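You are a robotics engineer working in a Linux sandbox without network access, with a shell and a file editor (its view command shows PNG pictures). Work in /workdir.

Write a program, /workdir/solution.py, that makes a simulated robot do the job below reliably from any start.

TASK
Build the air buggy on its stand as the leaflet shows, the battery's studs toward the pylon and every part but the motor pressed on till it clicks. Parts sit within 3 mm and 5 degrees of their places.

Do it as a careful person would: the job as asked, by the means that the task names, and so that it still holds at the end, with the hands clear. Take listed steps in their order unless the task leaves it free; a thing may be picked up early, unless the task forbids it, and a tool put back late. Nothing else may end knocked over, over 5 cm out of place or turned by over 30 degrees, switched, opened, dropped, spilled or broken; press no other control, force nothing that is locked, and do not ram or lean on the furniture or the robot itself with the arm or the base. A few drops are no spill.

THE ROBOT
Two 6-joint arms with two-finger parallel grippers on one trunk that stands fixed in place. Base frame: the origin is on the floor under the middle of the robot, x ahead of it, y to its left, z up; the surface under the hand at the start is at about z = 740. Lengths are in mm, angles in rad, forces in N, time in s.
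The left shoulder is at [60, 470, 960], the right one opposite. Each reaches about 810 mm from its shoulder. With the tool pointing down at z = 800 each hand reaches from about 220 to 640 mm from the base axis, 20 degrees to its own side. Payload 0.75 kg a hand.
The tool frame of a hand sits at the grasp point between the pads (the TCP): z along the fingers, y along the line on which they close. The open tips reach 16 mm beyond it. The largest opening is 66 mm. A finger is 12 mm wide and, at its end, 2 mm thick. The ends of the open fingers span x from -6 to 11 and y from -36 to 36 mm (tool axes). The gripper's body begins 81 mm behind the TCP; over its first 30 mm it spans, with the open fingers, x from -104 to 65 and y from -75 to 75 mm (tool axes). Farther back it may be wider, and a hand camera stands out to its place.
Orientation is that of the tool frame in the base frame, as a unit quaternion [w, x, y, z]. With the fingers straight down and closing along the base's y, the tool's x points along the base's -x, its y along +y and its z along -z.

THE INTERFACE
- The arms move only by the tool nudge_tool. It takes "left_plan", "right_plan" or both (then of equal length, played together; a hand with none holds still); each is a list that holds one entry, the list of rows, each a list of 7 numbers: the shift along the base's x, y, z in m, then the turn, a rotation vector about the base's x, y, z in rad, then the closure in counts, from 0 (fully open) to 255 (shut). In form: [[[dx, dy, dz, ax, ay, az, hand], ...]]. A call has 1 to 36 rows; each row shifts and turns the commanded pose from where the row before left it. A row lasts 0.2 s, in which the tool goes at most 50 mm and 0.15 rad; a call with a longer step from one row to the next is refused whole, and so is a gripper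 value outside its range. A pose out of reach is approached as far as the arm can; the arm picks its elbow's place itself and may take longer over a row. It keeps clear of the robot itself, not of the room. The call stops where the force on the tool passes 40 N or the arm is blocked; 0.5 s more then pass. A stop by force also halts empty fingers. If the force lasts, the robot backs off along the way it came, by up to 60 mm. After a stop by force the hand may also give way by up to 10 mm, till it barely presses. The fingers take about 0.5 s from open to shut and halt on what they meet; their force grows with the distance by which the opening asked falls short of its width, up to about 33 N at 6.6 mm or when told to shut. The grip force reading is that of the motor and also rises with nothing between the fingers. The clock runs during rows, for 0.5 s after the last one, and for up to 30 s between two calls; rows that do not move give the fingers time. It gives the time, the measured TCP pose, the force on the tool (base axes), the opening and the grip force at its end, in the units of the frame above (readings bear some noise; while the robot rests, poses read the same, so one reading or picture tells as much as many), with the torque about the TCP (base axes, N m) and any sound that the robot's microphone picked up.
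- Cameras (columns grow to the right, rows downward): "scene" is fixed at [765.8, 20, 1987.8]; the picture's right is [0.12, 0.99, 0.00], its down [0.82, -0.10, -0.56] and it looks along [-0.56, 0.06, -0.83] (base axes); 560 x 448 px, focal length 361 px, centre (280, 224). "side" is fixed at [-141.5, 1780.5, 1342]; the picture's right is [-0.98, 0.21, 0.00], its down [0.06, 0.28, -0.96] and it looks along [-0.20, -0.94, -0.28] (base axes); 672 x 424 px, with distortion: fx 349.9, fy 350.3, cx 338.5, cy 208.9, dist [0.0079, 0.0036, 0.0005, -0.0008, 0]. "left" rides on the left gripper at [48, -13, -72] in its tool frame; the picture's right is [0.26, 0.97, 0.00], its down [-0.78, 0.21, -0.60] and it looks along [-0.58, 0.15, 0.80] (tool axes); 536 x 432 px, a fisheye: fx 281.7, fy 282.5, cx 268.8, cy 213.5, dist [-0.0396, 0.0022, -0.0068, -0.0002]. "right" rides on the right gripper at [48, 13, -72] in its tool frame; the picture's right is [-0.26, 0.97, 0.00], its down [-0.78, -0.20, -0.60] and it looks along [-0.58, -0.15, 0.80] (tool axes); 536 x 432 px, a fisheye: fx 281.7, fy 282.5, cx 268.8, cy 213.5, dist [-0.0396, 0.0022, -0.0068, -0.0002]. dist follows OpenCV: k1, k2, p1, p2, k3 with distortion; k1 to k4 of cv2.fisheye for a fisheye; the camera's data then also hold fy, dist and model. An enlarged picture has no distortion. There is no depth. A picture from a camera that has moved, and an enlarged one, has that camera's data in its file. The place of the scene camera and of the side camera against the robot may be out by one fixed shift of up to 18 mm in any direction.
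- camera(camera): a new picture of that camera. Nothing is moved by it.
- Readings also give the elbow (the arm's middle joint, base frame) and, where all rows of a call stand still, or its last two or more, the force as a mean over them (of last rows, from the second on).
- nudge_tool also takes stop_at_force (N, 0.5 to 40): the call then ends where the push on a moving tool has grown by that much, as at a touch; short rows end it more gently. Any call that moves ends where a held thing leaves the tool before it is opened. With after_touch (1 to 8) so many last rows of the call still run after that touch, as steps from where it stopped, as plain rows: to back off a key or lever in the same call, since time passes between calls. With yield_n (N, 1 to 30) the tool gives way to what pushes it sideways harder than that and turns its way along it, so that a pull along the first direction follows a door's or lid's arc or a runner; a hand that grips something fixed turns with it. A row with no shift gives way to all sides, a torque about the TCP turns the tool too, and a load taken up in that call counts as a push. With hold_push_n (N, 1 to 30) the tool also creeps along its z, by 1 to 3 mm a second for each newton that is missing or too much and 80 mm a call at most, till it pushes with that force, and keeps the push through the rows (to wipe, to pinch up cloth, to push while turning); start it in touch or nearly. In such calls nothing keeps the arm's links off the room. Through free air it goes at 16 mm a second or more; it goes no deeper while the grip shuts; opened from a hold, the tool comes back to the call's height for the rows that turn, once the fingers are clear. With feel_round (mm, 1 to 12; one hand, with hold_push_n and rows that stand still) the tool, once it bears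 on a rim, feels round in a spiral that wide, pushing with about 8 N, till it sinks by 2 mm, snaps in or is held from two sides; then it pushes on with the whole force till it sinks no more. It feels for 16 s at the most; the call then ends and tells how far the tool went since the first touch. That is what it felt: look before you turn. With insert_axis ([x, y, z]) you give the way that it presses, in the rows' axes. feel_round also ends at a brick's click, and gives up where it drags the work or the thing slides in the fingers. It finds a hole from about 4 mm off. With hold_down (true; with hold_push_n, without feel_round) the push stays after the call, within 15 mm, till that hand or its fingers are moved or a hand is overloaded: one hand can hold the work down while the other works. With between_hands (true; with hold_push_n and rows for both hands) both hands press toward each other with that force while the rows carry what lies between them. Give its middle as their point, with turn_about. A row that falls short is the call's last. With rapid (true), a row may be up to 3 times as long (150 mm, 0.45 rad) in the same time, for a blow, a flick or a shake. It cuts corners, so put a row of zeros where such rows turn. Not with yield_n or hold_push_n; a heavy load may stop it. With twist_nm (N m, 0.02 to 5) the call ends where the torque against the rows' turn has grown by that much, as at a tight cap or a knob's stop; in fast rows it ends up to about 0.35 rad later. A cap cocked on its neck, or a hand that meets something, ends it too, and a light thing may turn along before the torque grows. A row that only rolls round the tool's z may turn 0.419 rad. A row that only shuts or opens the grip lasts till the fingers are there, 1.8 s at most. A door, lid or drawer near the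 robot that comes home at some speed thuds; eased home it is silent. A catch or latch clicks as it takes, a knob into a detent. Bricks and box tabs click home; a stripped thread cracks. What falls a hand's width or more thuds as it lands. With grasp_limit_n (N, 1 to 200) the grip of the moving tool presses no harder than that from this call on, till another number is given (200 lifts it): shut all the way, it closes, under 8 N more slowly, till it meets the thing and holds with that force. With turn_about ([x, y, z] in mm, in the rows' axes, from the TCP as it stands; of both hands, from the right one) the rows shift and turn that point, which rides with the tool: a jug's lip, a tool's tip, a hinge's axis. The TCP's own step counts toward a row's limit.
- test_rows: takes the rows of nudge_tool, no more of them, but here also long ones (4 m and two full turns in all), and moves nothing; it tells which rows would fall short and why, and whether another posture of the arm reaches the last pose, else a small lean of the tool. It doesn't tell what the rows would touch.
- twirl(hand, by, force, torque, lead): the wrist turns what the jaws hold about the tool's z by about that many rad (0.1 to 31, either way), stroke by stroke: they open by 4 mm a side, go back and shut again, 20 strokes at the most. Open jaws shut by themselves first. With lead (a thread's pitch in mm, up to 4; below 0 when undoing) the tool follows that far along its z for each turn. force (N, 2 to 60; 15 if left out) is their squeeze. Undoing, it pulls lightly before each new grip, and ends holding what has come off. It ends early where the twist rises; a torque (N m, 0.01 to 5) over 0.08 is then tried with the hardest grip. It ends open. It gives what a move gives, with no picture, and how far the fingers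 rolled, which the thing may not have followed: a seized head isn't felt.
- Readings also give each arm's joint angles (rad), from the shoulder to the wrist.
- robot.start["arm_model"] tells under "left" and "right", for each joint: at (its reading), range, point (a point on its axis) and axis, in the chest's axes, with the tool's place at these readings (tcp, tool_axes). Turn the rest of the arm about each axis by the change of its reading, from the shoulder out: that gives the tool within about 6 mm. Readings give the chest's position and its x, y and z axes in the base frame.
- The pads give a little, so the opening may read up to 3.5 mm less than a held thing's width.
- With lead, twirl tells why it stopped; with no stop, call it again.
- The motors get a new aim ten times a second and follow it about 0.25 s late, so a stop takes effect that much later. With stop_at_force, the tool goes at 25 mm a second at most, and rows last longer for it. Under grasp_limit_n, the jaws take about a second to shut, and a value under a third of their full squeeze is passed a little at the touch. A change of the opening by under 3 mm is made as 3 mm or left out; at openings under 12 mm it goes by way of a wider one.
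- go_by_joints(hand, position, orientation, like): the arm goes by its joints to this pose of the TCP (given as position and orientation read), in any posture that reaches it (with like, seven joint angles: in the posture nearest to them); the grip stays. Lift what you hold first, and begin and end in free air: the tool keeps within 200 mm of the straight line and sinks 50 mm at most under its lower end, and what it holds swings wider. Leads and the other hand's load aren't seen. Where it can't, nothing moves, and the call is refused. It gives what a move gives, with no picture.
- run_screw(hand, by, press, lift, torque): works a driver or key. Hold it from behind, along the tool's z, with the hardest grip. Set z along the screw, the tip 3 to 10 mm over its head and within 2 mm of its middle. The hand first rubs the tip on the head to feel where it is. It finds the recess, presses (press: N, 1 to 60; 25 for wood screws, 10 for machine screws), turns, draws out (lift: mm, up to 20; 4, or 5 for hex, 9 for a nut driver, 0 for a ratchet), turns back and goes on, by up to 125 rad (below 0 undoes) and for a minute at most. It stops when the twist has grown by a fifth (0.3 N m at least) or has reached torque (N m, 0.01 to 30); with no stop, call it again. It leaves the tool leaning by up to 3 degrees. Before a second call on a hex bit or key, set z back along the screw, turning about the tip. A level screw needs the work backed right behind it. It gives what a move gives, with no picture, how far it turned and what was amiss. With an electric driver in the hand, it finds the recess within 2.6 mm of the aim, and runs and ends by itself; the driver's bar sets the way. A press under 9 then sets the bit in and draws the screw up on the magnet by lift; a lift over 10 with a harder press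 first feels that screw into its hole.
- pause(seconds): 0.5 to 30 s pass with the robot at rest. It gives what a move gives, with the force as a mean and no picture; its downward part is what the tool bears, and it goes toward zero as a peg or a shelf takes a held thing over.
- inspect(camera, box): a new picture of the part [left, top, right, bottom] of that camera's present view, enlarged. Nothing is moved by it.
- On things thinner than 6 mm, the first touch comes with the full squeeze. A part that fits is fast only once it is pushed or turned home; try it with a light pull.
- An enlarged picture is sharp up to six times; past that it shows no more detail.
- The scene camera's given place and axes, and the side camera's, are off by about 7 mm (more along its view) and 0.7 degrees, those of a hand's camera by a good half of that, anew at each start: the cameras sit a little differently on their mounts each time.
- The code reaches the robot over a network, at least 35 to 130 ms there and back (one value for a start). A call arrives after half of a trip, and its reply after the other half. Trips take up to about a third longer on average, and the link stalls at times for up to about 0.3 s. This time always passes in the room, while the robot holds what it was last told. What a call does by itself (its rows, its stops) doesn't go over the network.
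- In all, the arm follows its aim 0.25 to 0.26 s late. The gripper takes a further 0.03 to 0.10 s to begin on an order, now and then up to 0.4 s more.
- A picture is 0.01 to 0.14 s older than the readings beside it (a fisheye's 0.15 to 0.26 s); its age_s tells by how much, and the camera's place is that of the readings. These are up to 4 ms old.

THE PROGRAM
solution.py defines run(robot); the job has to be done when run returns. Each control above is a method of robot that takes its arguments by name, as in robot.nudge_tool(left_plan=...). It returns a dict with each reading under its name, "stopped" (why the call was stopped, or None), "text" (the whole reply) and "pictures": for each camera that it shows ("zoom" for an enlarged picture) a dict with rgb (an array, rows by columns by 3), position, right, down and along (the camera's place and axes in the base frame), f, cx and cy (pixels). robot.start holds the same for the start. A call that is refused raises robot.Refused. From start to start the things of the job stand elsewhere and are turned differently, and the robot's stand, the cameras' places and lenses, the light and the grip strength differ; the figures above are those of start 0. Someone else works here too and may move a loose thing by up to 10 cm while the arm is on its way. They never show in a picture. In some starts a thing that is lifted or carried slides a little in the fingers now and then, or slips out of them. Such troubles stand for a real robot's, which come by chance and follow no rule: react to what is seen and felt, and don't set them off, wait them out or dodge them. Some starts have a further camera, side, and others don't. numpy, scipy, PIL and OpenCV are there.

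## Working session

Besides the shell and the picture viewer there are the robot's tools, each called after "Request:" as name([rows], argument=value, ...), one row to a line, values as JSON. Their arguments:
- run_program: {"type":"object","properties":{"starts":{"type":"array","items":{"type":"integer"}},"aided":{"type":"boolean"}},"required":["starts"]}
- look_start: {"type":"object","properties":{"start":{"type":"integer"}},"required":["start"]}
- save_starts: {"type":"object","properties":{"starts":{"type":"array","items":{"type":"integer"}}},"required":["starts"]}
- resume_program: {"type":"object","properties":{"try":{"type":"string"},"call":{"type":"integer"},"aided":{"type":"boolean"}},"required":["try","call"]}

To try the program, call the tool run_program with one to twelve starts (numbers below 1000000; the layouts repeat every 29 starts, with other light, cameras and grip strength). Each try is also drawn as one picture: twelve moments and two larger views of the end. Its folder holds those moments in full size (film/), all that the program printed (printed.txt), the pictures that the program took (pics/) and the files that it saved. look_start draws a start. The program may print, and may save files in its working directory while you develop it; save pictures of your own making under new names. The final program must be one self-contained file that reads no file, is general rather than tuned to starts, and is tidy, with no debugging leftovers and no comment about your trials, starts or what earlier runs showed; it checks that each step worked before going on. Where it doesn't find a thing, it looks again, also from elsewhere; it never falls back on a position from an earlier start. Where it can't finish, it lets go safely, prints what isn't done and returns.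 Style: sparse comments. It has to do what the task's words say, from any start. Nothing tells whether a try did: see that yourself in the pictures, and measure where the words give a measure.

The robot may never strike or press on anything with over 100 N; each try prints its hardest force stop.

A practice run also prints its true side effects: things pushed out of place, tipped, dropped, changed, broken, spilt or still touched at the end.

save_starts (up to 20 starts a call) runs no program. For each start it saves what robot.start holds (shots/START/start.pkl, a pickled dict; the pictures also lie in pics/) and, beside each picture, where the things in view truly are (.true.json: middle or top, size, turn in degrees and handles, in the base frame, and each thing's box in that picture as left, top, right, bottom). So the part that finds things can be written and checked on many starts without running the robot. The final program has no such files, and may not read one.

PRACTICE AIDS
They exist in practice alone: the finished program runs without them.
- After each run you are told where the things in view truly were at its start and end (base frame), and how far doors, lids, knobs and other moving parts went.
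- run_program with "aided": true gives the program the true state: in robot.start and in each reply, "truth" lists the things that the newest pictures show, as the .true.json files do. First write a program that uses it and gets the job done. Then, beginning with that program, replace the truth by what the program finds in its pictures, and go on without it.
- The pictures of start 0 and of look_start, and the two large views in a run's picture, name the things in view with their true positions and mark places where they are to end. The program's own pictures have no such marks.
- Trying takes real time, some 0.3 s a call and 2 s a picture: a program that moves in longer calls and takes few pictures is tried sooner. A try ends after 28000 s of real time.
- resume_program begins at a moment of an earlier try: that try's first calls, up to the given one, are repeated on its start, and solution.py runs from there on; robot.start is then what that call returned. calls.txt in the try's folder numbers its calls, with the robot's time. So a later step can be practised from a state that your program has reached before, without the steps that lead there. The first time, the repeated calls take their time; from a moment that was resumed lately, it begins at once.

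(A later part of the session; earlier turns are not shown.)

```bash
cd /workdir/dev; cat c_models.py d_kin.py e_arm.py
```

```text
# ---------------------------------------------------------------- the kit

MAT = -32


def chassis():
    solids = [block(28, (-98, 85), (-4.6, 0)), *frame(16, 26.8, 2.5, 0, 8, 1.2), *frame(13.2, 10.2, 2.8, 0, 12, 1.2, 62),
              block(37.5, 31, (MAT, -4.6), True), block(23, 50, (MAT, -4.6), True)]
    for s in (-1, 1):
        solids += [lathe([(2.5, 0), (2.5, 9.2), (1.7, 10)], (s * 16, -89)), lathe([(6.8, 0), (6.8, 11)], (s * 7, -54)),
                   block((s * 29, s * 37), 25, (-4.6, 1), True)]
        for y in (-58, 58):
            solids += [lathe([(2, s * 30), (2, s * 39.4), (1.4, s * 40)], (y, -10), 0, 16),
                       lathe([(4, s * 28), (4, s * 30)], (y, -10), 0, 16),
                       block((s * 24, s * 28), (y - 7, y + 7), (-15, -4.6), True)]
    return Shape(solids, [(ring(3.37, 11, (s * 7, -54)), Z) for s in (-1, 1)])


def wheel():
    tyre = lathe([(19.2, -6.5), (21, -5), (21, 5), (19.2, 6.5)], axis=0, sides=48, dull=True)
    rings = ((15, -1), (15, 1), (5, -1), (3.3, -1), (4.5, 1))
    return Shape([tyre], [(ring(r, s * 6.5, axis=0), s * X) for r, s in rings])


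def battery():
    body = Solid(corners(13.25, (-24, 21), (0, 16)) + corners(12.05, (-22.8, 19.8), [17.2]))
    return Shape([body] + [lathe([(3.2, 21), (3.2, 24)], (x, 8.2), 1) for x in (-6.3, 6.3)])


def cab():
    roof = Solid(corners(17, (-16, 27), [21]) + corners(15, (-4, 25), [36]))
    lines = [(ring(4.2, 47, (0, 11)), Z),
             ([(-14, -14.7, 22.9), (14, -14.7, 22.9), (13, -5.9, 33.9), (-13, -5.9, 33.9)], unit(np.array([0, -5, 4])))]
    lines += [([(s * 16.75, -9, 24), (s * 16.75, 21, 24), (s * 15.45, 20, 34), (s * 15.45, -2, 34)], s * X) for s in (-1, 1)]
    return Shape([block(18.65, 29.5, (0, 21)), roof, lathe([(7, 36), (7, 47)], (0, 11))], lines)


def switch():
    return Shape([bevelled(13, 8, 0, 12.7, 1), lathe([(5, 12.7), (5, 15.7), (4, 16.7)])]
                 + [lathe([(1.4, -10), (2, -9.4), (2, 0)], (x, 0), sides=16) for x in (-7, 7)])


def bumper():
    return Shape([block(30, 7, (0, 13.5))], [(ring(2.85, 13.5, (x, 0)), Z) for x in (-16, 16)])


def pylon():
    head = Solid(corners(10, 7, [40]) + corners(12.9, 15.5, (44, 47)))
    return Shape([block(10, 7, (0, 40)), head, *walls(0, 12.9, 2.6, 12.9, 47, 53, 1.2), *walls(1, 15.5, 2.6, 12.9, 47, 51, 1)])


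def motor():
    def section(y, bevel):
        angles = np.linspace(-1, 1, 9) * np.arcsin((7.5 - bevel) / (10 - bevel))
        return [(s * (10 - bevel) * np.cos(a), y, (10 - bevel) * np.sin(a)) for a in angles for s in (-1, 1)]

    can = Solid(section(-12.6, 0.9) + section(-11.7, 0) + section(11.7, 0) + section(12.6, 0.9))
    return Shape([can, lathe([(3, 12.6), (3, 14)], axis=1, sides=16), lathe([(1, 14), (1, 22)], axis=1, sides=12)],
                 [([(-6, -7.6, s * 7.5), (6, -7.6, s * 7.5)], s * Z) for s in (-1, 1)])


def clamp():
    return Shape([bevelled(15.5, 8, 13.2, 17.2, 1.2)] + [block((s * 15.5, s * 13), 8, (0, 13.2)) for s in (-1, 1)])


def beacon():
    dome = [(6.2 * np.cos(a), 16.7 + 7.1 * np.sin(a)) for a in np.linspace(0, 1.156, 6)]
    return Shape([lathe([(7, 0), (7, 10.8)]), lathe([(6.2, 10.8), *dome]), lathe([(1.4, -10), (2, -9.4), (2, 0)], sides=16)])


def propeller():
    stations = np.array([(5.8, 3, 1.4), (8.7, 4.95, 2.5), (12.6, 7.3, 2.95), (16.5, 9, 2.85), (20.4, 9.45, 2.9), (23.8, 8.3, 2.9),
                         (26.5, 6.2, 2.85), (28.45, 3.55, 1.8)])
    solids = [lathe([(6, 2.5), (6, 15), (5, 16)], axis=1), lathe([(3.3, 0), (3.3, 2.5)], axis=1, sides=16)]
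    lines = [(ring(2.4, 0, axis=1), -Y)]
    for k in range(3):
        lead, trail = (carry(spin(Y * k * 120 * DEG), stations[:, [1, 2, 0]] * [s, s, 1] + 7.5 * Y) for s in (1, -1))
        lines += [(np.vstack([lead, trail[::-1]]), Y), (np.vstack([lead, trail[::-1]]) - 1.5 * Y, -Y)]
        inner = [0.9 * a + 0.1 * b for a, b in ((lead, trail), (trail, lead))]
        solids += [Solid([edge[j] - t * Y for edge in inner for j in (i, i + 1) for t in (0.3, 1.2)], True) for i in range(len(lead) - 1)]
    return Shape(solids, lines)


def turns(axis, count):
    return np.array([spin(axis * 2 * np.pi * k / count) for k in range(count)])


class Kind:
    """A kind of part.

    It goes on along `way` and is guided over the last `travel` mm, while the other hand bears down on the work
    with the force `steady`. `twins` are the turns that leave it looking the same. `sites` are the (middle, axis,
    width, cost) of its grips, which keep out of `sweep`. It is laid out in the pose `stored` above the mat, maybe
    in a holder.
    """

    def __init__(self, name, shape, colour, seats, travel, sites, way=-Z, twins=turns(Z, 1), stored=pose(), holder=None,
                 steady=0, sweep=()):
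        self.name, self.shape, self.colour, self.seats, self.travel, self.sites = name, shape, colour, seats, travel, sites
        self.way, self.twins, self.stored, self.holder, self.steady = way, twins, stored, holder and Shape(holder), steady
        self.bulk = Shape([*shape.solids, *sweep]) if sweep else shape


def tube(radius, height, x=0):
    return lathe([(radius, -height), (radius, -0.2)], (x, 0), sides=16, plain=True)


CHASSIS = Kind('chassis', chassis(), 'wood', [], 0, [], stored=pose(-MAT * Z))
WHEEL = Kind('wheel', wheel(), 'black', [pose((s * 36.7, y, -10), turn(Z * np.pi * (s < 0))) for s in (1, -1) for y in (-58, 58)], 10,
             [((x, 0, z), Y, 42, c) for x, z, c in ((0, 1, 0), (2, 1, .2), (2, 3, .4), (3.5, 3, .9), (2, 6, 1.5), (4, 4.5, 1.5),
                                                    (5.5, 4.5, 2.2), (4, 6, 2.5), (6, 2, 2.5), (6, 6, 4))],
             way=-X, twins=turns(X, 24), stored=pose(21 * Z), holder=[block(10, 12, (-21, -13), True), block(7, 17, (-21, -17.5), True)], steady=20)
BATTERY = Kind('battery', battery(), 'purple', [pose()], 8,
               [((0, -1.5, z), X, 26.5, c) for z, c in ((8.6, 0), (13, .2), (15, .6), (16.5, 1.5))]
               + [((0, -1.5, 8.6), Z, 17.2, 1)])
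CAB = Kind('cab', cab(), 'teal', [pose()], 8,
           [((0, y, z), X, 37.3, c) for y, z, c in ((0, 12, 0), (0, 16, .3), (-12, 14, 1), (12, 14, 1))]
           + [((0, 0, 14), Y, 59, 3)])
SWITCH = Kind('switch', switch(), 'red', [pose((0, -54, 11))], 10,
              [((0, 0, z), axis, w, c) for axis, w in ((X, 26), (Y, 16)) for z, c in ((6, 0), (8.5, .3), (10.5, 1))],
              twins=turns(Z, 2), stored=pose(11.3 * Z), holder=[tube(7, 11.3, x) for x in (-7, 7)])
BUMPER = Kind('bumper', bumper(), 'white', [pose((0, -89, 0))], 10,
              [((0, 0, z), Y, 14, c) for z, c in ((6.75, 0), (9, .3), (11, 1))] + [((0, 0, 6.75), Z, 13.5, 1), ((0, 0, 8), X, 60, 4)],
              twins=turns(Z, 2), steady=22)
PYLON = Kind('pylon', pylon(), 'blue', [pose((0, 62, 0))], 12,
             [((0, 0, 47), X, 25.8, 0), ((0, 0, 46.5), Y, 31, 0), ((0, 0, 28), X, 20, 0), ((0, 0, 24), Y, 14, 0)],
             twins=turns(Z, 2), holder=[block(15.7, 12.7, (0, 12), True)])
MOTOR = Kind('motor', motor(), 'red', [pose((0, 62, 54.5))], 6,
             [((0, 0, z), X, 20, c) for z, c in ((0, 0), (2.5, .2), (4, .6), (5.5, 2))] + [((0, 0, 0), Z, 15, 2)],
             twins=turns(Y, 2), stored=pose(15.3 * Z), holder=[block(10, 12, (-15.3, -7.6), True)])
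CLAMP = Kind('clamp', clamp(), 'yellow', [pose((0, 62, 48.8))], 4.2,
             [((0, 0, z), X, 31, c) for z, c in ((12, 0), (8.6, .5))] + [((x, 0, 11), Y, 16, 3) for x in (-11, 11)],
             twins=turns(Z, 2))
BEACON = Kind('beacon', beacon(), 'red', [pose((0, 11, 47))], 10,
              [((0, 0, z), X, 14, c) for z, c in ((6, 0), (8, .3), (10, 1))],
              twins=turns(Z, 24), stored=pose(11.3 * Z), holder=[tube(8.3, 11.3)])
PROPELLER = Kind('propeller', propeller(), 'orange', [pose((0, 76, 54.5), turn(Y * 90 * DEG))], 8,
                 [((0, y, 0), turn(Y * a * DEG) @ X, 12, c) for a in range(0, 60, 15) for y, c in ((13.3, 0), (14, .2), (14.7, .6), (15.7, 1.6))],
                 way=-Y, twins=turns(Y, 3), stored=pose(12 * Z, turn(X * 90 * DEG)),
                 holder=[lathe([(4, -12), (4, -0.2)], axis=1, sides=16, plain=True)], steady=22,
                 sweep=[lathe([(28.5, 4), (28.5, 10)], axis=1, plain=True)])
LEAFLET = [WHEEL] * 4 + [BATTERY, CAB, SWITCH, BUMPER, PYLON, MOTOR, CLAMP, PROPELLER, BEACON]
BACKDROP = Shape([Solid(corners((170, 400), 250, [MAT]) + corners((280, 400), 250, [190]), True)])

PAD, TIP = np.array([3.5, 0, 13]), np.array([3.5, 0, 16])


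@functools.cache
def hand(opening, body=True):
    """The gripper in its tool frame, with a margin round its body; only the fingers' ends have edges to look for."""
    solids = [block(35, 82, (-130, -74), True), block((-111, 72), 35, (-145, -74), True),
              block((30, 76), 38, (-110, -68), True), block(40, 55, (-230, -125), True)] if body else []
    for s in (-1, 1):
        tip, knee, root = (np.array(corners(xs, (s * (opening / 2 + a), s * (opening / 2 + b)), [z])) for xs, a, b, z in
                           (((-1.4, 8.4), -0.15, 2, 16), ((-13.9, 15.8), 3.4, 17.8, -20), ((-30, 28), 8, 31, -70)))
        solids += [Solid(np.vstack([tip, knee])), Solid(np.vstack([knee, root]), True)]
    return Shape(solids)


# ---------------------------------------------------------------- the arms' geometry

SIDE = {'left': -1, 'right': 1}
UPPER, FORE, HAND = np.array([60., 0, 300]), 300., 199.7
LOWEST = np.array([-3.05, -1.81, 0.30, -3.05, -1.83, -3.05])
HIGHEST = np.array([3.05, 1.22, 3.10, 3.05, 2.19, 3.05])


def chain(shoulder, q):
    """The tool's pose, and a point on and the direction of each joint's axis."""
    waist = turn(Z * q[0])
    upper = waist @ turn(Y * q[1])
    fore = upper @ turn(Y * q[2])
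    rolled = fore @ turn(Z * q[3])
    tool = rolled @ turn(Y * q[4]) @ turn(Z * q[5])
    elbow = shoulder + upper @ UPPER
    wrist = elbow + FORE * fore[:, 2]
    return (pose(wrist + HAND * tool[:, 2], tool), np.array([shoulder, shoulder, elbow, wrist, wrist, wrist]),
            np.array([Z, waist[:, 1], waist[:, 1], fore[:, 2], rolled[:, 1], tool[:, 2]]))


def jacobian(shoulder, q, point=(0, 0, 0)):
    tool, points, axes = chain(shoulder, q)
    return np.vstack([np.cross(axes, carry(tool, point) - points).T, axes.T])


def joints_for(shoulder, tools):
    """Joint angles (elbow up, wrist bent down) for one or many tool poses; NaN where they are out of reach."""
    tools = np.asarray(tools)
    x, y, z = np.moveaxis(tools[..., :3, 3] - HAND * tools[..., :3, 2] - shoulder, -1, 0)
    out, length, upper = np.hypot(x, y), np.sqrt(x * x + y * y + z * z), size(UPPER)
    bend = (length ** 2 - upper ** 2 - FORE ** 2) / (2 * upper * FORE)
    bend = np.arccos(np.where(np.abs(bend) < 1, bend, np.nan))
    lift = np.arctan2(out, z) - np.arctan2(FORE * np.sin(bend), upper + FORE * np.cos(bend))
    crank, waist, slope = np.arctan2(UPPER[0], UPPER[2]), np.arctan2(y, x), lift + bend
    cw, sw, cs, ss = np.cos(waist), np.sin(waist), np.cos(slope), np.sin(slope)
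    fore = np.stack([np.stack(axis, -1) for axis in ((cw * cs, sw * cs, -ss), (-sw, cw, 0 * cw), (cw * ss, sw * ss, cs))], -2)
    m = fore @ tools[..., :3, :3]
    return np.stack([waist, lift - crank, bend + crank, np.arctan2(m[..., 1, 2], m[..., 0, 2]),
                     np.arccos(np.clip(m[..., 2, 2], -1, 1)), np.arctan2(m[..., 2, 1], -m[..., 2, 0])], -1)


# ---------------------------------------------------------------- moving an arm

STIFFNESS = np.array([55, 290, 265, 150, 175, 20]) * 1000.
PLAY = np.array([2, 14, 5, 2.5, 3, 3]) / 1000
OPEN, LEAD = 66, 66


class Stopped(Trouble):
    pass


class Arm:
    """One arm: its calibration, and moves that allow for the sag and the friction of its joints."""

    def __init__(self, robot, name):
        self.robot, self.name, self.partner, self.lost = robot, name, None, True
        self.shoulder = np.array([60, -470 * SIDE[name], 960.])
        self.flips = np.array([SIDE[name], 1, 1, SIDE[name], 1, SIDE[name]])
        self.offsets, self.base = np.zeros(6), self.shoulder.copy()
        self.sag, self.side, self.closure, self.clicks = np.array([0, -0.02, 0, 0, 0, 0]), np.zeros(6), 0, 0
        self.read(robot.start)
        self.lens = robot.start['pictures'].get(name) or robot.camera(camera=name)['pictures'][name]
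        axes = Rotation.from_matrix(np.array([self.lens[k] for k in ('right', 'down', 'along')]).T).as_matrix()
        self.mount = inverse(chain(self.shoulder, self.q)[0]) @ pose(self.lens['position'], axes)
        self.home = pose([230, -400 * SIDE[name], 1010], np.diag([-1, 1, -1]))

    def read(self, reply):
        q = np.delete(reply[self.name + '_joint angles'], 2) * self.flips
        slope = jacobian(self.shoulder, q)[:3]
        miss = reply[self.name + '_position'] - chain(self.shoulder, q)[0][:3, 3]
        self.q = q + slope.T @ np.linalg.solve(slope @ slope.T + 1e4 * np.eye(3), miss)
        self.width = reply[self.name + '_grip_width']
        self.force = np.array(reply.get(self.name + '_mean force', reply[self.name + '_force']))

    def call(self, control, **arguments):
        """Calls the robot. A stop or a row that falls short leaves it unsure where the commands stand."""
        reply = getattr(self.robot, control)(**arguments)
        for arm in (self, self.partner):
            arm.read(reply)
        self.clicks += any(word in reply['text'].partition('heard:')[2] for word in ('snap', 'click'))
        trace(self, reply)  #dev
        if reply['stopped']:
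            for arm in (self, self.partner):
                arm.aim, arm.lost = arm.q, True
            raise Stopped(f'the {self.name} arm was stopped: {reply["stopped"]}')
        if 'out of reach' in reply['text']:
            self.aim, self.lost = self.q + self.sag, True
            raise Stopped(f'the {self.name} arm fell short')

    def pose_at(self, q):
        return chain(self.base, q + self.offsets)[0]

    def joints(self, tools):
        return joints_for(self.base, tools) - self.offsets

    @property
    def tool(self):
        return self.pose_at(self.q)

    @property
    def camera(self):
        return self.tool @ self.mount

    def jump(self, tool):
        """Goes through free air to a commanded pose, which also tells where the command stands."""
        self.aim = self.joints(tool) + self.sag
        aim = chain(self.shoulder, self.aim)[0]
        self.call('go_by_joints', hand=self.name, position=aim[:3, 3].tolist(), like=np.insert(self.aim * self.flips, 2, 0).tolist(),
                  orientation=np.roll(Rotation.from_matrix(aim[:3, :3]).as_quat(), 1).tolist())
        self.side, self.lost = np.zeros(6), False

    def send(self, aims):
        rows, last = [], chain(self.shoulder, self.aim)[0]
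        for aim in aims:
            step = gap(last, chain(self.shoulder, aim)[0])
            for q in np.linspace(self.aim, aim, int(max(size(step[:3]) / 40, size(step[3:]) / 0.125)) + 2)[1:]:
                tool = chain(self.shoulder, q)[0]
                rows.append([*(gap(last, tool) * [.001, .001, .001, 1, 1, 1]).round(9).tolist(), self.closure])
                last = tool
            self.aim = aim
        for k in range(0, len(rows), 36):
            self.call('nudge_tool', **{self.name + '_plan': [rows[k:k + 36]]})

    def follow(self, path):
        aims, last = [], self.q
        for q in path:
            self.side = np.clip(self.side + (q - last) / 0.002, -1, 1)
            aims.append(q + self.sag + PLAY * self.side)
            last = q
        self.send(aims + aims[-1:])
        self.sag += 0.4 * np.clip(self.aim - self.q - self.sag - PLAY * self.side, -0.02, 0.02)

    def slide(self, goal, pace=8):
        """A straight move that slows toward its end."""
        start = self.tool
        step = gap(start, goal)
        share = np.linspace(0, 1, int(1.5 * max(size(step[:3]), 200 * size(step[3:])) / pace) + 3)[1:]
        path = self.joints([shifted(start, step * s) for s in 1 - (1 - share) ** 1.5])
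        if np.isnan(path).any():
            raise Trouble(f'the {self.name} arm cannot reach that far')
        self.follow(path)

    def miss(self, goal, point):
        tool = self.tool
        return np.r_[carry(goal, point) - carry(tool, point), gap(tool, goal)[3:]]

    def correct(self, goal, point, way, slack):
        """One small step toward the goal. The point of the tool frame counts most, and less along the way."""
        weight = np.kron(np.diag([1., 20]), np.eye(3))
        weight[:3, :3] -= (1 - slack) * np.outer(way, way)
        slope = weight @ jacobian(self.base, self.q + self.offsets, point)
        miss, lag = weight @ self.miss(goal, point), self.aim - self.q - self.sag
        effort = np.array([10., 10, 10, 5, 5, 1])
        step = np.linalg.solve(slope.T @ slope + np.diag(effort ** 2), slope.T @ miss)
        if step[1] * lag[1] < 0.3 * PLAY[1] * abs(step[1]) and abs(step[1]) < 0.004:
            effort[1] = 2000
            step = np.linalg.solve(slope.T @ slope + np.diag(effort ** 2), slope.T @ miss)
        moving, sign = np.abs(step) * size(slope.T) > 0.15, np.sign(step)
        lag = np.where(moving, sign * np.clip(sign * lag, 0.6 * PLAY, 2 * PLAY + 0.008), lag)
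        self.side = np.where(moving, sign, self.side)
        self.send([self.q + 0.85 * step + self.sag + lag] * 2)

    def settle(self, goal, point=PAD, way=Z, across=0.35, along=0.8, tries=10):
        for _ in range(tries + 1):
            miss = self.miss(goal, point)
            ahead = miss[:3] @ way
            if size(miss[:3] - ahead * way) < across and abs(ahead) < along and size(miss[3:]) < 1.2 * DEG:
                return True
            self.correct(goal, point, way, 1 if abs(ahead) > along else 0.3)
        return False

    def bear(self, force, point, goal):
        """Presses with the force at the point of the tool frame, keeps the goal's attitude and gives way sideways.

        The waist is so soft that a level push takes a long lead of the command. A little force across the
        push shortens that lead, and what exceeds LEAD is given only for a moment.
        """
        slope = jacobian(self.base, self.q + self.offsets, point)
        give, across = slope[:3, 0] * size(slope[:3, 0]) / STIFFNESS[0], unit(np.cross(force, Z))
        if abs(give @ force) > LEAD:
            force = force - across * np.clip((give @ force - LEAD * np.sign(give @ force)) / (give @ across), -6.5, 6.5)
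        back = np.linalg.pinv(slope, 1e-5)
        self.side = np.clip(back[:, :3] @ unit(force) / 0.001, -1, 1)
        upright = back[:, 3:] @ np.clip(gap(self.tool, goal)[3:], -DEG, DEG) * 0.7
        rest, lead = self.q + upright + self.sag + PLAY * self.side, slope[:3].T @ force / STIFFNESS
        share = next((s for s in np.arange(1, 0, -0.02) if size(gap(self.tool, self.pose_at(rest + s * lead))[:3]) < LEAD + 4), 0)
        held = rest + share * lead
        steps = int(size(slope[:3] @ (held - self.aim)) / 12) + 1
        self.send([*np.linspace(self.aim, held, steps + 1)[1:], *[rest + lead] * (2 if share < 1 else 0), held])

    def grip(self, width):
        closure = int(np.clip(round((OPEN - width) * 255 / OPEN), 0, 255))
        if closure != self.closure:
            self.closure = closure
            self.send([self.aim] * 3)

    def fingers(self, body=True):
        return hand(round(2 * self.width) / 2, body)

    def photograph(self, points, margin):
        """An enlarged picture round the points, or None if they are out of view."""
        self.send([self.aim])
        seen = carry(inverse(self.camera), points)
        seen = seen[seen[:, 2] > 0.4 * size(seen)]
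        if not len(seen):
            return None
        flat = seen[:, :2] / seen[:, 2:]
        half = max(np.ptp(flat, axis=0).max() / 2 + margin / seen[:, 2].mean(), 0.14)
        square = (flat.min(0) + flat.max(0)) / 2 + half * np.array([(-1, -1), (-1, 1), (1, -1), (1, 1)])
        lens = self.lens
        matrix = np.array([[lens['f'], 0, lens['cx']], [0, lens['fy'], lens['cy']], [0, 0, 1.]])
        u, v = np.sort(cv2.fisheye.distortPoints(square[None], matrix, np.array(lens['dist'], float))[0].T)
        left, top, right, bottom = np.clip([u[1], v[1], u[2], v[2]], 0, np.tile(lens['rgb'].shape[1::-1], 2)).round().astype(int).tolist()
        if min(right - left, bottom - top) < 24:
            return None
        return Picture(self.robot.inspect(camera=self.name, box=[left, top, right, bottom])['pictures']['zoom'], self.camera)
```

```bash
cd /workdir/dev; cat f_plan.py g_scene.py
```

```text
# ---------------------------------------------------------------- choosing poses and ways

ATTITUDES = np.array([spin(lean * DEG * (turn(Z * way * DEG) @ X)) @ spin(Z * roll * DEG) @ spin(Y * np.pi)
                      for lean in (0, 15, 30, 40, 48, 55, 62) for way in range(0, 360, 20 if lean else 360) for roll in range(0, 360, 20)])
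YAWS = turns(Z, 24)
PLATFORM = 215, 875


def raised(poses, step):
    out = np.array(poses)
    out[..., :3, 3] += step
    return out


def strain(arm, tools):
    """How awkward the tool poses are for the arm; infinite where it cannot work."""
    q = arm.joints(tools)
    cost = (((1.05 - q[..., 2]).clip(0) / 0.25) ** 2 + ((0.8 - q[..., 4]).clip(0) / 0.3) ** 2 + 0.3 * q[..., 3] ** 2
            + 0.03 * q[..., 5] ** 2 + 2 * (1 + tools[..., 2, 2]) ** 2)
    fine = ((q > LOWEST + 0.15) & (q < HIGHEST - 0.15)).all(-1) & (q[..., 4] > 0.3) & (np.abs(q[..., 3]) < 2.4)
    return np.where(fine, cost, np.inf)


def effort(arm, tools, floor):
    """The strain of working at the tool poses, with room to lift the hand, its body clear of floor and platform."""
    body = np.vstack([s.points for s in hand(50).solids[:4]])
    cost = np.full(tools.shape[:-2], np.inf)
    down = tools[..., 2, 2] < 0.1
    cost[down] = strain(arm, tools[down])
    fine = np.isfinite(cost)
    x, z = (tools[fine][:, i, :3] @ body.T + tools[fine][:, i, 3:] for i in (0, 2))
    free = (z > np.where(x < PLATFORM[0], PLATFORM[1], floor + 5)).all(1)
    cost[fine] = np.where(free, np.maximum(cost[fine], strain(arm, raised(tools[fine], 28 * Z))), np.inf)
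    return cost


@functools.cache
def grips(kind):
    """Tool poses in the part's frame that hold it, with their widths and costs."""
    found = []
    for middle, axis, width, cost in kind.sites:
        first = kind.way if abs(kind.way @ axis) < 0.5 else Y
        for angle, y in itertools.product(range(0, 360, 10), (axis, -axis)):
            z = turn(axis * angle * DEG) @ first
            grip = pose(middle, np.c_[np.cross(y, z), y, z]) @ pose(-PAD)
            fingers = [(hand(min(width + extra, OPEN)), grip) for extra in (1.5, 8)]
            if min(middle[2] - kind.shape.middle[2], z[2]) < 0.3 and clearance(fingers, [(kind.bulk, pose())], 1) > 0.1:
                found.append((grip, width, cost))
    return [np.array(column) for column in zip(*found)]


@functools.cache
def rests(kind):
    """The poses above the mat in which the part can lie, most stable first, without their twins."""
    solids = kind.shape.solids
    hull = ConvexHull(kind.shape.points - np.average([s.middle for s in solids], 0, [s.volume for s in solids]))
    found = []
    for k in np.argsort(-hull.equations[:, 3]):
        down, corner = hull.equations[k, :3], hull.points[hull.simplices[k]]
        if (np.linalg.solve(corner.T, down) > -1e-3).all() and all((kind.twins[:, :3, :3] @ down @ d).max() < 0.96 for d in found):
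            found.append(down)
    turned = [Rotation.align_vectors([-Z], [down])[0].as_matrix() for down in found]
    return np.array([pose(-(kind.shape.points @ r[2]).min() * Z, r) for r in turned])


def smooth(a, b, pace):
    """Joint angles from a to b, starting and ending gently."""
    length = max(size((b - a)[:3] * [550, 550, 350]) / pace, np.abs(b - a)[3:].sum() / 0.11)
    share = np.linspace(0, 1, int(1.3 * length) + 3)[1:, None]
    return a + (b - a) * (share - 0.6 * np.sin(2 * np.pi * share) / (2 * np.pi))


def balls(arm, tools, width):
    """Centres and radii of balls that cover the hand and the forearm at the tool poses."""
    fingers = [(x, s * (width / 2 + y), z, r) for s in (-1, 1) for x, y, z, r in ((3, 3, 6, 10), (1, 10, -17, 18), (0, 18, -52, 31))]
    body = [(0, y, -103, 36) for y in (-52, -26, 0, 26, 52)] + [(-76, 0, -110, 42), (-42, 0, -110, 40), (46, 0, -94, 36), (0, 0, -150, 48)]
    fixed = np.array(fingers + body)
    centres = tools[..., None, :3, 3] + fixed[:, :3] @ np.swapaxes(tools[..., :3, :3], -1, -2)
    waist, lift = np.moveaxis(joints_for(arm.base, tools)[..., :2], -1, 0)
    out, up = UPPER[0] * np.cos(lift) + UPPER[2] * np.sin(lift), UPPER[2] * np.cos(lift) - UPPER[0] * np.sin(lift)
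    elbow, wrist = arm.base + np.stack([out * np.cos(waist), out * np.sin(waist), up], -1), tools[..., :3, 3] - HAND * tools[..., :3, 2]
    return np.concatenate([centres, np.linspace(wrist, elbow, 6, axis=-2)], -2), np.r_[fixed[:, 3], [46] * 6]


def apart(first, second):
    return (size(first[0][..., None, :] - second[0]) - first[1][:, None] - second[1]).min((-1, -2))


def route(arm, goal, load, obstacles, other):
    """The lowest clear way through the joints to the goal. The load is a list of (shape, pose in the tool frame)."""
    def bodies(q):
        tool = arm.pose_at(q)
        return [(shape, tool @ at) for shape, at in [(arm.fingers(), pose()), *load]]

    def room(q):
        return min(clearance(bodies(q), obstacles, 20), apart(balls(arm, arm.pose_at(q), arm.width), other))

    def lowest(q):
        return min(carry(at, shape.points)[:, 2].min() for shape, at in bodies(q))

    def lifted(q, height):
        for _ in range(3):
            q = q - np.eye(6)[1] * max(0, height - lowest(q)) / size(arm.pose_at(q)[:2, 3] - arm.base[:2])
        return q

    def clear(a, b):
        return all(room(q) >= min(14, *(m + 200 * size(q - e) for m, e in zip(margins, (start, end)))) for q in smooth(a, b, 12))

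    start, end = arm.q, arm.joints(goal)
    if np.isnan(end).any():
        raise Trouble(f'the {arm.name} arm cannot reach that far')
    margins = [max(0.8 * room(q) - 1, 0.01) for q in (start, end)]
    for swing, rise in itertools.product((0, 0.12, 0.25), (0, 15, 30, 45, 60, 80, 110, 150)):
        height, aside = min(lowest(start), lowest(end)) + rise, np.eye(6)[0] * swing * -SIDE[arm.name]
        posts = [lifted(q, height) for q in (start, start + aside, end + aside, end)]
        if all(clear(a, b) for a, b in zip(posts, posts[1:]) if size(a - b) > 1e-4):
            posts = [start, *posts, end]
            return np.vstack([smooth(a, b, 30) for a, b in zip(posts, posts[1:]) if size(a - b) > 1e-4] + [[end]])
    raise Trouble(f'the {arm.name} arm finds no free way')


def retreat(tool, way=0):
    return unit(Z - tool[:3, 2] - way)


def crowding(tool, opening, obstacles, least, way=0):
    room = min(clearance([(hand(min(opening, OPEN)), raised(tool, back * retreat(tool, way)))], obstacles, 5 + back / 5) - back / 5
               for back in (0, 12))
    return np.inf if room < least else ((5 - room) / 2.5) ** 2


class Bearing:
    """The poses in which an arm can bear down with its shut fingers on one of the spots, and their costs."""

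    def __init__(self, arm, spots, costs, floor, obstacles):
        tips = (TIP + corners(4.9, 2, [0])) @ np.swapaxes(ATTITUDES[:, :3, :3], 1, 2)
        reach = np.c_[tips[..., :2].mean(1), tips[..., 2].min(1)]
        tools = np.concatenate([raised(ATTITUDES, spot - reach) for spot in spots])
        cost = 0.4 * effort(arm, tools, floor) + np.repeat(costs, len(ATTITUDES))
        order = np.argsort(cost)[:np.isfinite(cost).sum()]
        self.arm, self.tools, self.cost, self.obstacles, self.extra = arm, tools[order], cost[order], obstacles, {}
        self.centres, self.radii = balls(arm, self.tools, 0)

    def crowded(self, k):
        if k not in self.extra:
            self.extra[k] = crowding(raised(self.tools[k], 5 * Z), 0, self.obstacles, 3.6)
        return self.extra[k]

    def beside(self, other):
        """The cost and the tool pose of the best of them that keeps clear of the other arm's balls."""
        best = np.inf, None
        for first in range(0, len(self.cost), 150):
            if self.cost[first] > best[0] - 0.3:
                break
            room = apart((self.centres[first:first + 150], self.radii), other)
            cost = self.cost[first:first + 150] + np.where(room < 6, np.inf, ((36 - room).clip(0) / 16) ** 2)
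            for k in np.argsort(cost):
                if cost[k] < best[0] and cost[k] + self.crowded(first + k) < best[0]:
                    best = cost[k] + self.crowded(first + k), self.tools[first + k]
        return best


def first_move(arms, kind, starts, stops, seats, floor, hindrance, held=None):
    """The cheapest chain of grips that takes a part from one of the starts, by way of stops, to one of the seats.

    hindrance(arm, tool, width, start, seat) is the cost of what lies round a hand; held is the (arm, grip, width)
    that has the part already. Returns the chain's cost and its first move: the start, the arm, the tool's pose
    and opening there, the part's next pose, and whether that is a seat.
    """
    frames, widths, costs = grips(kind)
    if held:
        frames, widths, costs = np.r_[frames, [held[1]]], np.r_[widths, held[2]], np.r_[costs, 0]
    places = np.array([*starts, *stops, *seats])
    tools = places[:, None, None] @ (kind.twins @ frames[:, None])
    table, checked = np.array([effort(arm, tools, floor) for arm in arms]), set()
    if held:
        table[:, 0] = np.inf
        table[arms.index(held[0]), 0, -1, 0] = 0
        checked.add((arms.index(held[0]), 0, len(frames) - 1, 0))
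    least = table.min(3)
    toll = np.r_[[np.inf] * len(starts), [6] * len(stops), [0] * len(seats)]
    seated = np.arange(len(places)) >= len(places) - len(seats)
    while True:
        value = np.where(seated, 0, np.inf)
        for _ in range(4 if len(stops) else 1):
            onward = least + (value + toll)[:, None]
            total = least + (costs + onward.min(1))[:, None]
            value = np.where(seated, 0, total.min((0, 2)))
        start = here = value[:len(starts)].argmin()
        if not np.isfinite(value[start]):
            return np.inf, None
        moves, known = [], len(checked)
        while not seated[here] and len(moves) < 4:
            a, g = np.unravel_index(total[:, here].argmin(), total[:, here].shape)
            there = onward[a, :, g].argmin()
            ends = [(a, p, g, table[a, p, g].argmin()) for p in (here, there)]
            moves.append((start, arms[a], tools[ends[0][1:]], widths[g], places[there] @ kind.twins[ends[1][3]], seated[there]))
            for end in set(ends) - checked:
                p = end[1]
                checked.add(end)
                table[end] += hindrance(arms[a], tools[end[1:]], widths[g], p if p < len(starts) else start, places[p] if seated[p] else None)
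                least[a, p, g] = table[a, p, g].min()
            here = there
        if len(checked) == known:
            note('chain', [(m[1].name, np.round(np.arccos(-m[2][2, 2]) / DEG), m[3], m[4][:3, 3].round()) for m in moves], known)  #dev
            return value[start], moves[0]


# ---------------------------------------------------------------- knowing where things are

COLOURS = {  # hue in degrees, saturation and value: from, to
    'green': (75, 135, 0.2, 1, 0.2, 1), 'wood': (15, 55, 0.15, 0.7, 0.3, 1), 'black': (-60, 300, 0, 1, 0, 0.3),
    'purple': (250, 300, 0.25, 1, 0.2, 1), 'teal': (135, 180, 0.3, 1, 0.25, 1), 'red': (-20, 14, 0.45, 1, 0.25, 1),
    'white': (-60, 300, 0, 0.22, 0.6, 1), 'blue': (200, 240, 0.3, 1, 0.2, 1), 'yellow': (42, 66, 0.45, 1, 0.4, 1),
    'orange': (14, 42, 0.6, 1, 0.45, 1)}
GROUND = Shape([block(600, 600, (MAT - 50, MAT), True)])


def tinted(picture, colour):
    hue, saturation, value = cv2.split(cv2.cvtColor(picture.smooth / 255, cv2.COLOR_RGB2HSV))
    limits = COLOURS[colour]
    hue = (hue + 60) % 360 - 60
    return np.all([(c >= a) & (c <= b) for c, a, b in zip((hue, saturation, value), limits[::2], limits[1::2])], 0).astype(np.uint8)


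def blobs(picture, colour, height, screens):
    """Where the patches of the colour on the mat lie, taken at the given height; the largest first."""
    mat, green = np.zeros(picture.limit[::-1], np.uint8), cv2.findNonZero(cv2.erode(tinted(picture, 'green'), np.ones((7, 7))))
    if green is None:
        return []
    cv2.fillConvexPoly(mat, cv2.convexHull(green), 1)
    eye = picture.camera[:3, 3]
    for shape, at in screens:
        for solid in shape.solids:
            points = carry(inverse(picture.camera) @ at, solid.points)
            if points[:, 2].min() > 2:
                outline = cv2.convexHull(picture.project(points).clip(-2e4, 2e4).astype(np.int32))
                cv2.fillConvexPoly(mat, outline, 0)
                cv2.polylines(mat, [outline], True, 0, 9)
    mask = cv2.morphologyEx(tinted(picture, colour) & mat, cv2.MORPH_CLOSE, np.ones((7, 7)))
    _, _, stats, centres = cv2.connectedComponentsWithStats(cv2.morphologyEx(mask, cv2.MORPH_OPEN, np.ones((2, 2))))
    found = []
    for (left, top, wide, high, area) in sorted(stats[1:].tolist(), key=lambda s: -s[4]):
        ray = picture.camera[:3, :3] @ picture.ray(np.array([left + wide / 2, top + high / 2]))
        distance = (height - eye[2]) / min(ray[2], -1e-3)
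        if ray[2] < -0.4 and area * (distance / picture.f) ** 2 > (120 if colour in ('black', 'white') else 20):
            found.append(eye + distance * ray)
    return found


def hole_first(picture, at, screens):
    """The wheel's pose, turned round if its hub shows that the hole lies at the other side."""
    eye = inverse(at) @ picture.camera[:, 3]
    face = np.sign(eye[0])
    hub = carry(at, np.vstack([ring(r, face * 6.5, axis=0, sides=16) for r in (0.7, 1.4, 2, 2.6)]))
    pixels = picture.project(carry(inverse(picture.camera), hub)).astype(np.float32)
    hidden = any(shape.hides(carry(inverse(there), hub), (inverse(there) @ picture.camera)[:3, 3]).any() for shape, there in screens)
    dark, light = np.percentile(cv2.remap(picture.smooth[..., 0], pixels[None], None, cv2.INTER_LINEAR), (8, 92))
    note('hub', face, dark, light, dark / light, unit(eye[:3] - face * 6.5 * X)[0], hidden)  #dev
    if hidden or abs(unit(eye[:3] - face * 6.5 * X)[0]) < 0.2 or not picture.inside(pixels).all():
        return at
    return at if (dark < 0.82 * light) == (face < 0) else at @ spin(Z * np.pi)


class Part:
    def __init__(self, kind, at):
        self.kind, self.at = kind, at

    def body(self):
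        return self.kind.shape, self.at

    def points(self):
        return carry(self.at, self.kind.shape.points)


class Bench:
    """The arms, and what is known of the buggy and of the parts round it."""

    def __init__(self, robot):
        self.arms = [Arm(robot, name) for name in ('left', 'right')]
        for arm in self.arms:
            arm.partner = self.arms[arm is self.arms[0]]
        self.chassis = self.stand = None
        self.buggy, self.mounted, self.loose, self.holders = CHASSIS.shape, [], [], []
        self.held = {arm: None for arm in self.arms}
        self.floor = 765

    def things(self, but=None):
        buggy = [] if self.chassis is None else [(self.buggy, self.chassis)]
        return buggy + self.holders + [part.body() for part in self.loose if part is not but]

    def obstacles(self, but=None):
        room = [(GROUND, pose([450, 0, self.floor - MAT]))] if self.stand is None else [(GROUND, self.stand), (BACKDROP, self.stand)]
        return room + self.things(but)

    def load(self, arm):
        return [self.held[arm].body()] if self.held[arm] else []

    def hands(self):
        return [(shape, arm.tool @ at) for arm in self.arms for shape, at in [(arm.fingers(False), pose()), *self.load(arm)]]

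    def travel(self, arm, goal):
        other = arm.partner
        if arm.lost:
            arm.jump(arm.tool)
        arm.follow(route(arm, goal, self.load(arm), self.obstacles(), balls(other, other.tool, other.width)))

    def park(self, arm):
        if size(gap(arm.tool, arm.home)[:3]) > 40:
            self.travel(arm, arm.home)

    def viewpoints(self, arm, target, distance):
        """Tool poses from which the camera sees the target past the fingers, and their costs."""
        sight = ATTITUDES[:, :3, :3] @ unit(np.array([-0.3, -0.08 * SIDE[arm.name], 0.95]))
        tools = raised(ATTITUDES, target - distance * sight - ATTITUDES[:, :3, :3] @ arm.mount[:3, 3])
        steep = ((sight[:, 2] + 0.9).clip(0) / 0.12) ** 2
        return tools, np.where(sight[:, 2] < -0.55, strain(arm, tools) + steep, np.inf)

    def view(self, target, distance, arm=None, bias=None):
        """Brings a hand camera to bear on the target and returns that arm."""
        options = []
        for a in [arm] if arm else self.arms:
            tools, cost = self.viewpoints(a, target, distance)
            q = np.nan_to_num(a.joints(tools))
            cost = cost + (bias(q) if bias else 0.15 * size(q - a.q) ** 2)
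            options += [(cost[k], a, tools[k]) for k in np.argsort(cost)[:60] if np.isfinite(cost[k])]
        for _, a, tool in sorted(options, key=lambda o: o[0]):
            if clearance([(hand(OPEN), tool)], self.obstacles(), 30) >= 30:
                self.park(a.partner)
                a.grip(OPEN)
                self.travel(a, tool)
                a.send([a.aim])
                return a
        return None

    # ------------------------------------------------------------ the chassis and the calibration

    def find_chassis(self):
        for target in ((450, -20), (450, 110), (450, -150), (540, -20), (350, -20), (450, 240), (450, -280)):
            arm = self.view(np.r_[target, self.floor], 340)
            wide = arm and arm.photograph([np.r_[target, self.floor]], 230)
            for spot in blobs(wide, 'wood', self.floor - MAT, self.hands())[:3] if wide else ():
                picture = arm.photograph([spot], 125)
                if picture:
                    guesses = raised(turns(Z, 60), spot)
                    score, at, _ = Fit(picture, CHASSIS.shape, self.hands()).best(guesses, spread((14, 14, 14), 3), 3, 8)
                    if score > 0.45:
                        return at
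        raise Trouble('the chassis is not to be seen')

    def calibrate(self):
        """Finds the joints' offsets and the cameras' mounts from pictures of the chassis and of the fingers."""
        self.chassis = self.find_chassis()
        self.chassis = pose(self.chassis[:3, 3], turn(Z * np.arctan2(self.chassis[1, 0], self.chassis[0, 0])))
        given, sights = [arm.mount for arm in self.arms], []
        for arm in self.arms:
            visited, fingers = [], []
            for k in range(16):
                if len(visited) == 9:
                    break
                def novelty(q):
                    return sum(5 * np.exp(-size((q - v) * [2, 2, 2, 1.5, 1.5, 0.6]) ** 2 / 1.5) for v in visited) + 0 * q[:, 0]
                target = carry(self.chassis, [0, (-40, 40, 0)[k % 3], 0])
                if not any(self.view(target, d, arm, novelty) for d in (205 + 15 * (k % 4), 290, 350)):
                    continue
                points = carry(self.chassis, CHASSIS.shape.points)
                picture = arm.photograph(points, 20 if len(visited) < 4 else 6)
                doubt = spread(14, 3) if len(visited) < 4 else spread(4, 1.5)
                score, at, covariance = Fit(picture, CHASSIS.shape, self.hands()).best(self.chassis, doubt, 14)
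                if score > 0.5:
                    visited.append(arm.q)
                    axes = np.kron(np.eye(2), arm.camera[:3, :3])
                    sights.append((arm, arm.q, inverse(arm.camera) @ at, axes.T @ covariance @ axes + spread(0.15, 0.1)))
                    self.adjust(sights, given)
                    if len(visited) > 5 and len(fingers) < 2:
                        fingers += self.sight_fingers(arm)
            sights += fingers
            self.adjust(sights, given)
            if not fingers:
                raise Trouble(f'the {arm.name} camera cannot be calibrated')
        self.stand = self.chassis
        self.floor = self.stand[2, 3] + MAT

    def sight_fingers(self, arm):
        arm.grip(30)
        picture = arm.photograph(carry(arm.tool, TIP + corners(5, 17, (-16, 0))), 6)
        score, at, covariance = Fit(picture, hand(arm.width, False)).best(arm.tool, spread(1.5, 1.2), 24, 6)
        axes = np.kron(np.eye(2), arm.camera[:3, :3])
        return [(arm, None, inverse(arm.camera) @ at, axes.T @ covariance @ axes + spread(0.2, 0.3))] if score > 0.45 else []

    def adjust(self, sights, given):
        own = np.r_[np.array([1.5, 1, 1, 2.5, 2, 2.5]) * DEG, [0.7] * 3, [4] * 3, [0.7 * DEG] * 3]
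        belief = 1 / np.r_[own, own, 100, 100, 30, 0.002, 0.002, 1] ** 2
        for _ in range(4):
            state = [np.r_[a.offsets, a.base - a.shoulder, gap(pose(), inverse(m) @ a.mount)] for a, m in zip(self.arms, given)]
            state = np.r_[state[0], state[1], 0, 0, 0, np.cross(Z, self.chassis[:3, 2])[:2], 0]
            firm, pull = np.diag(belief), -belief * state
            for arm, q, seen, covariance in sights:
                slope, k = np.zeros((6, 36)), 15 * self.arms.index(arm)
                tool = pose() if q is None else arm.pose_at(q)
                camera = tool @ arm.mount
                at = camera @ seen
                slope[:, k + 9:k + 15] = lever(camera, at[:3, 3])
                if q is not None:
                    slope[:, k:k + 6] = jacobian(arm.base, q + arm.offsets, (arm.mount @ seen)[:3, 3])
                    slope[:3, k + 6:k + 9], slope[:, 30:] = np.eye(3), -np.eye(6)
                axes, miss = np.kron(np.eye(2), camera[:3, :3]), gap(at, pose() if q is None else self.chassis)
                weight = np.linalg.inv(axes @ covariance @ axes.T)
                weight /= 1 + miss @ weight @ miss / 40 * (_ > 1)
                firm, pull = firm + slope.T @ weight @ slope, pull + slope.T @ weight @ miss
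            step = np.linalg.solve(firm, pull)
            self.chassis = shifted(self.chassis, step[30:])
            for arm, part in zip(self.arms, (step[:15], step[15:30])):
                arm.offsets, arm.base, arm.mount = arm.offsets + part[:6], arm.base + part[6:9], arm.mount @ shifted(pose(), part[9:])

    # ------------------------------------------------------------ loose parts

    def identify(self, arm, spot, kinds, fallen):
        """The kind and pose that explain the thing at the spot best."""
        picture = arm.photograph([spot], max(k.shape.radius for k in kinds) + 12)
        found = []
        for kind in kinds if picture else ():
            for stored, lying in ((True, [kind.stored]), (False, rests(kind) if fallen else ())):
                guesses = [raised(yaw @ rest, np.r_[0, 0, self.floor]) for rest in lying for yaw in YAWS]
                if guesses:
                    eye = picture.camera[:3, 3]
                    middles = np.array([carry(g, kind.shape.middle) for g in guesses])
                    guesses = raised(guesses, eye + (spot - eye) * (middles[:, 2:] - eye[2]) / (spot[2] - eye[2]) - middles)
                    fit = Fit(picture, kind.shape, self.things() + self.hands(), [kind.holder] if stored and kind.holder else [])
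                    score, at, _ = fit.best(guesses, spread((6, 6, 1.5), (1.5, 1.5, 6)), 1, 6)
                    found.append((score, kind, hole_first(picture, at, self.hands()) if kind is WHEEL else at, stored))
        return max(found, key=lambda f: f[0], default=(0, None, None, False))

    def missing(self):
        kinds = list(LEAFLET)
        for part in [*self.mounted, *self.loose, *filter(None, self.held.values())]:
            kinds.remove(part.kind)
        return kinds

    def survey(self, targets, fallen):
        """Looks at the targets in turn until no part is missing."""
        for target in targets:
            if not self.missing():
                return
            arm = self.view(target, 270)
            wide = arm and arm.photograph([target], 135)
            for colour in dict.fromkeys(k.colour for k in self.missing()) if wide else ():
                for spot in blobs(wide, colour, self.floor + 15, self.things() + self.hands())[:6]:
                    kinds = [k for k in dict.fromkeys(self.missing()) if k.colour == colour]
                    if kinds and all(size(spot - carry(p.at, p.kind.shape.middle)) > 20 for p in self.loose):
                        score, kind, at, stored = self.identify(arm, spot, kinds, fallen)
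                        if score > 0.58:
                            self.loose.append(Part(kind, at))
                            if stored and kind.holder:
                                self.holders.append((kind.holder, at))
                            note('found', kind.name, score, at[:3, 3], turn_of(at[:3, :3]) / DEG)  #dev
```

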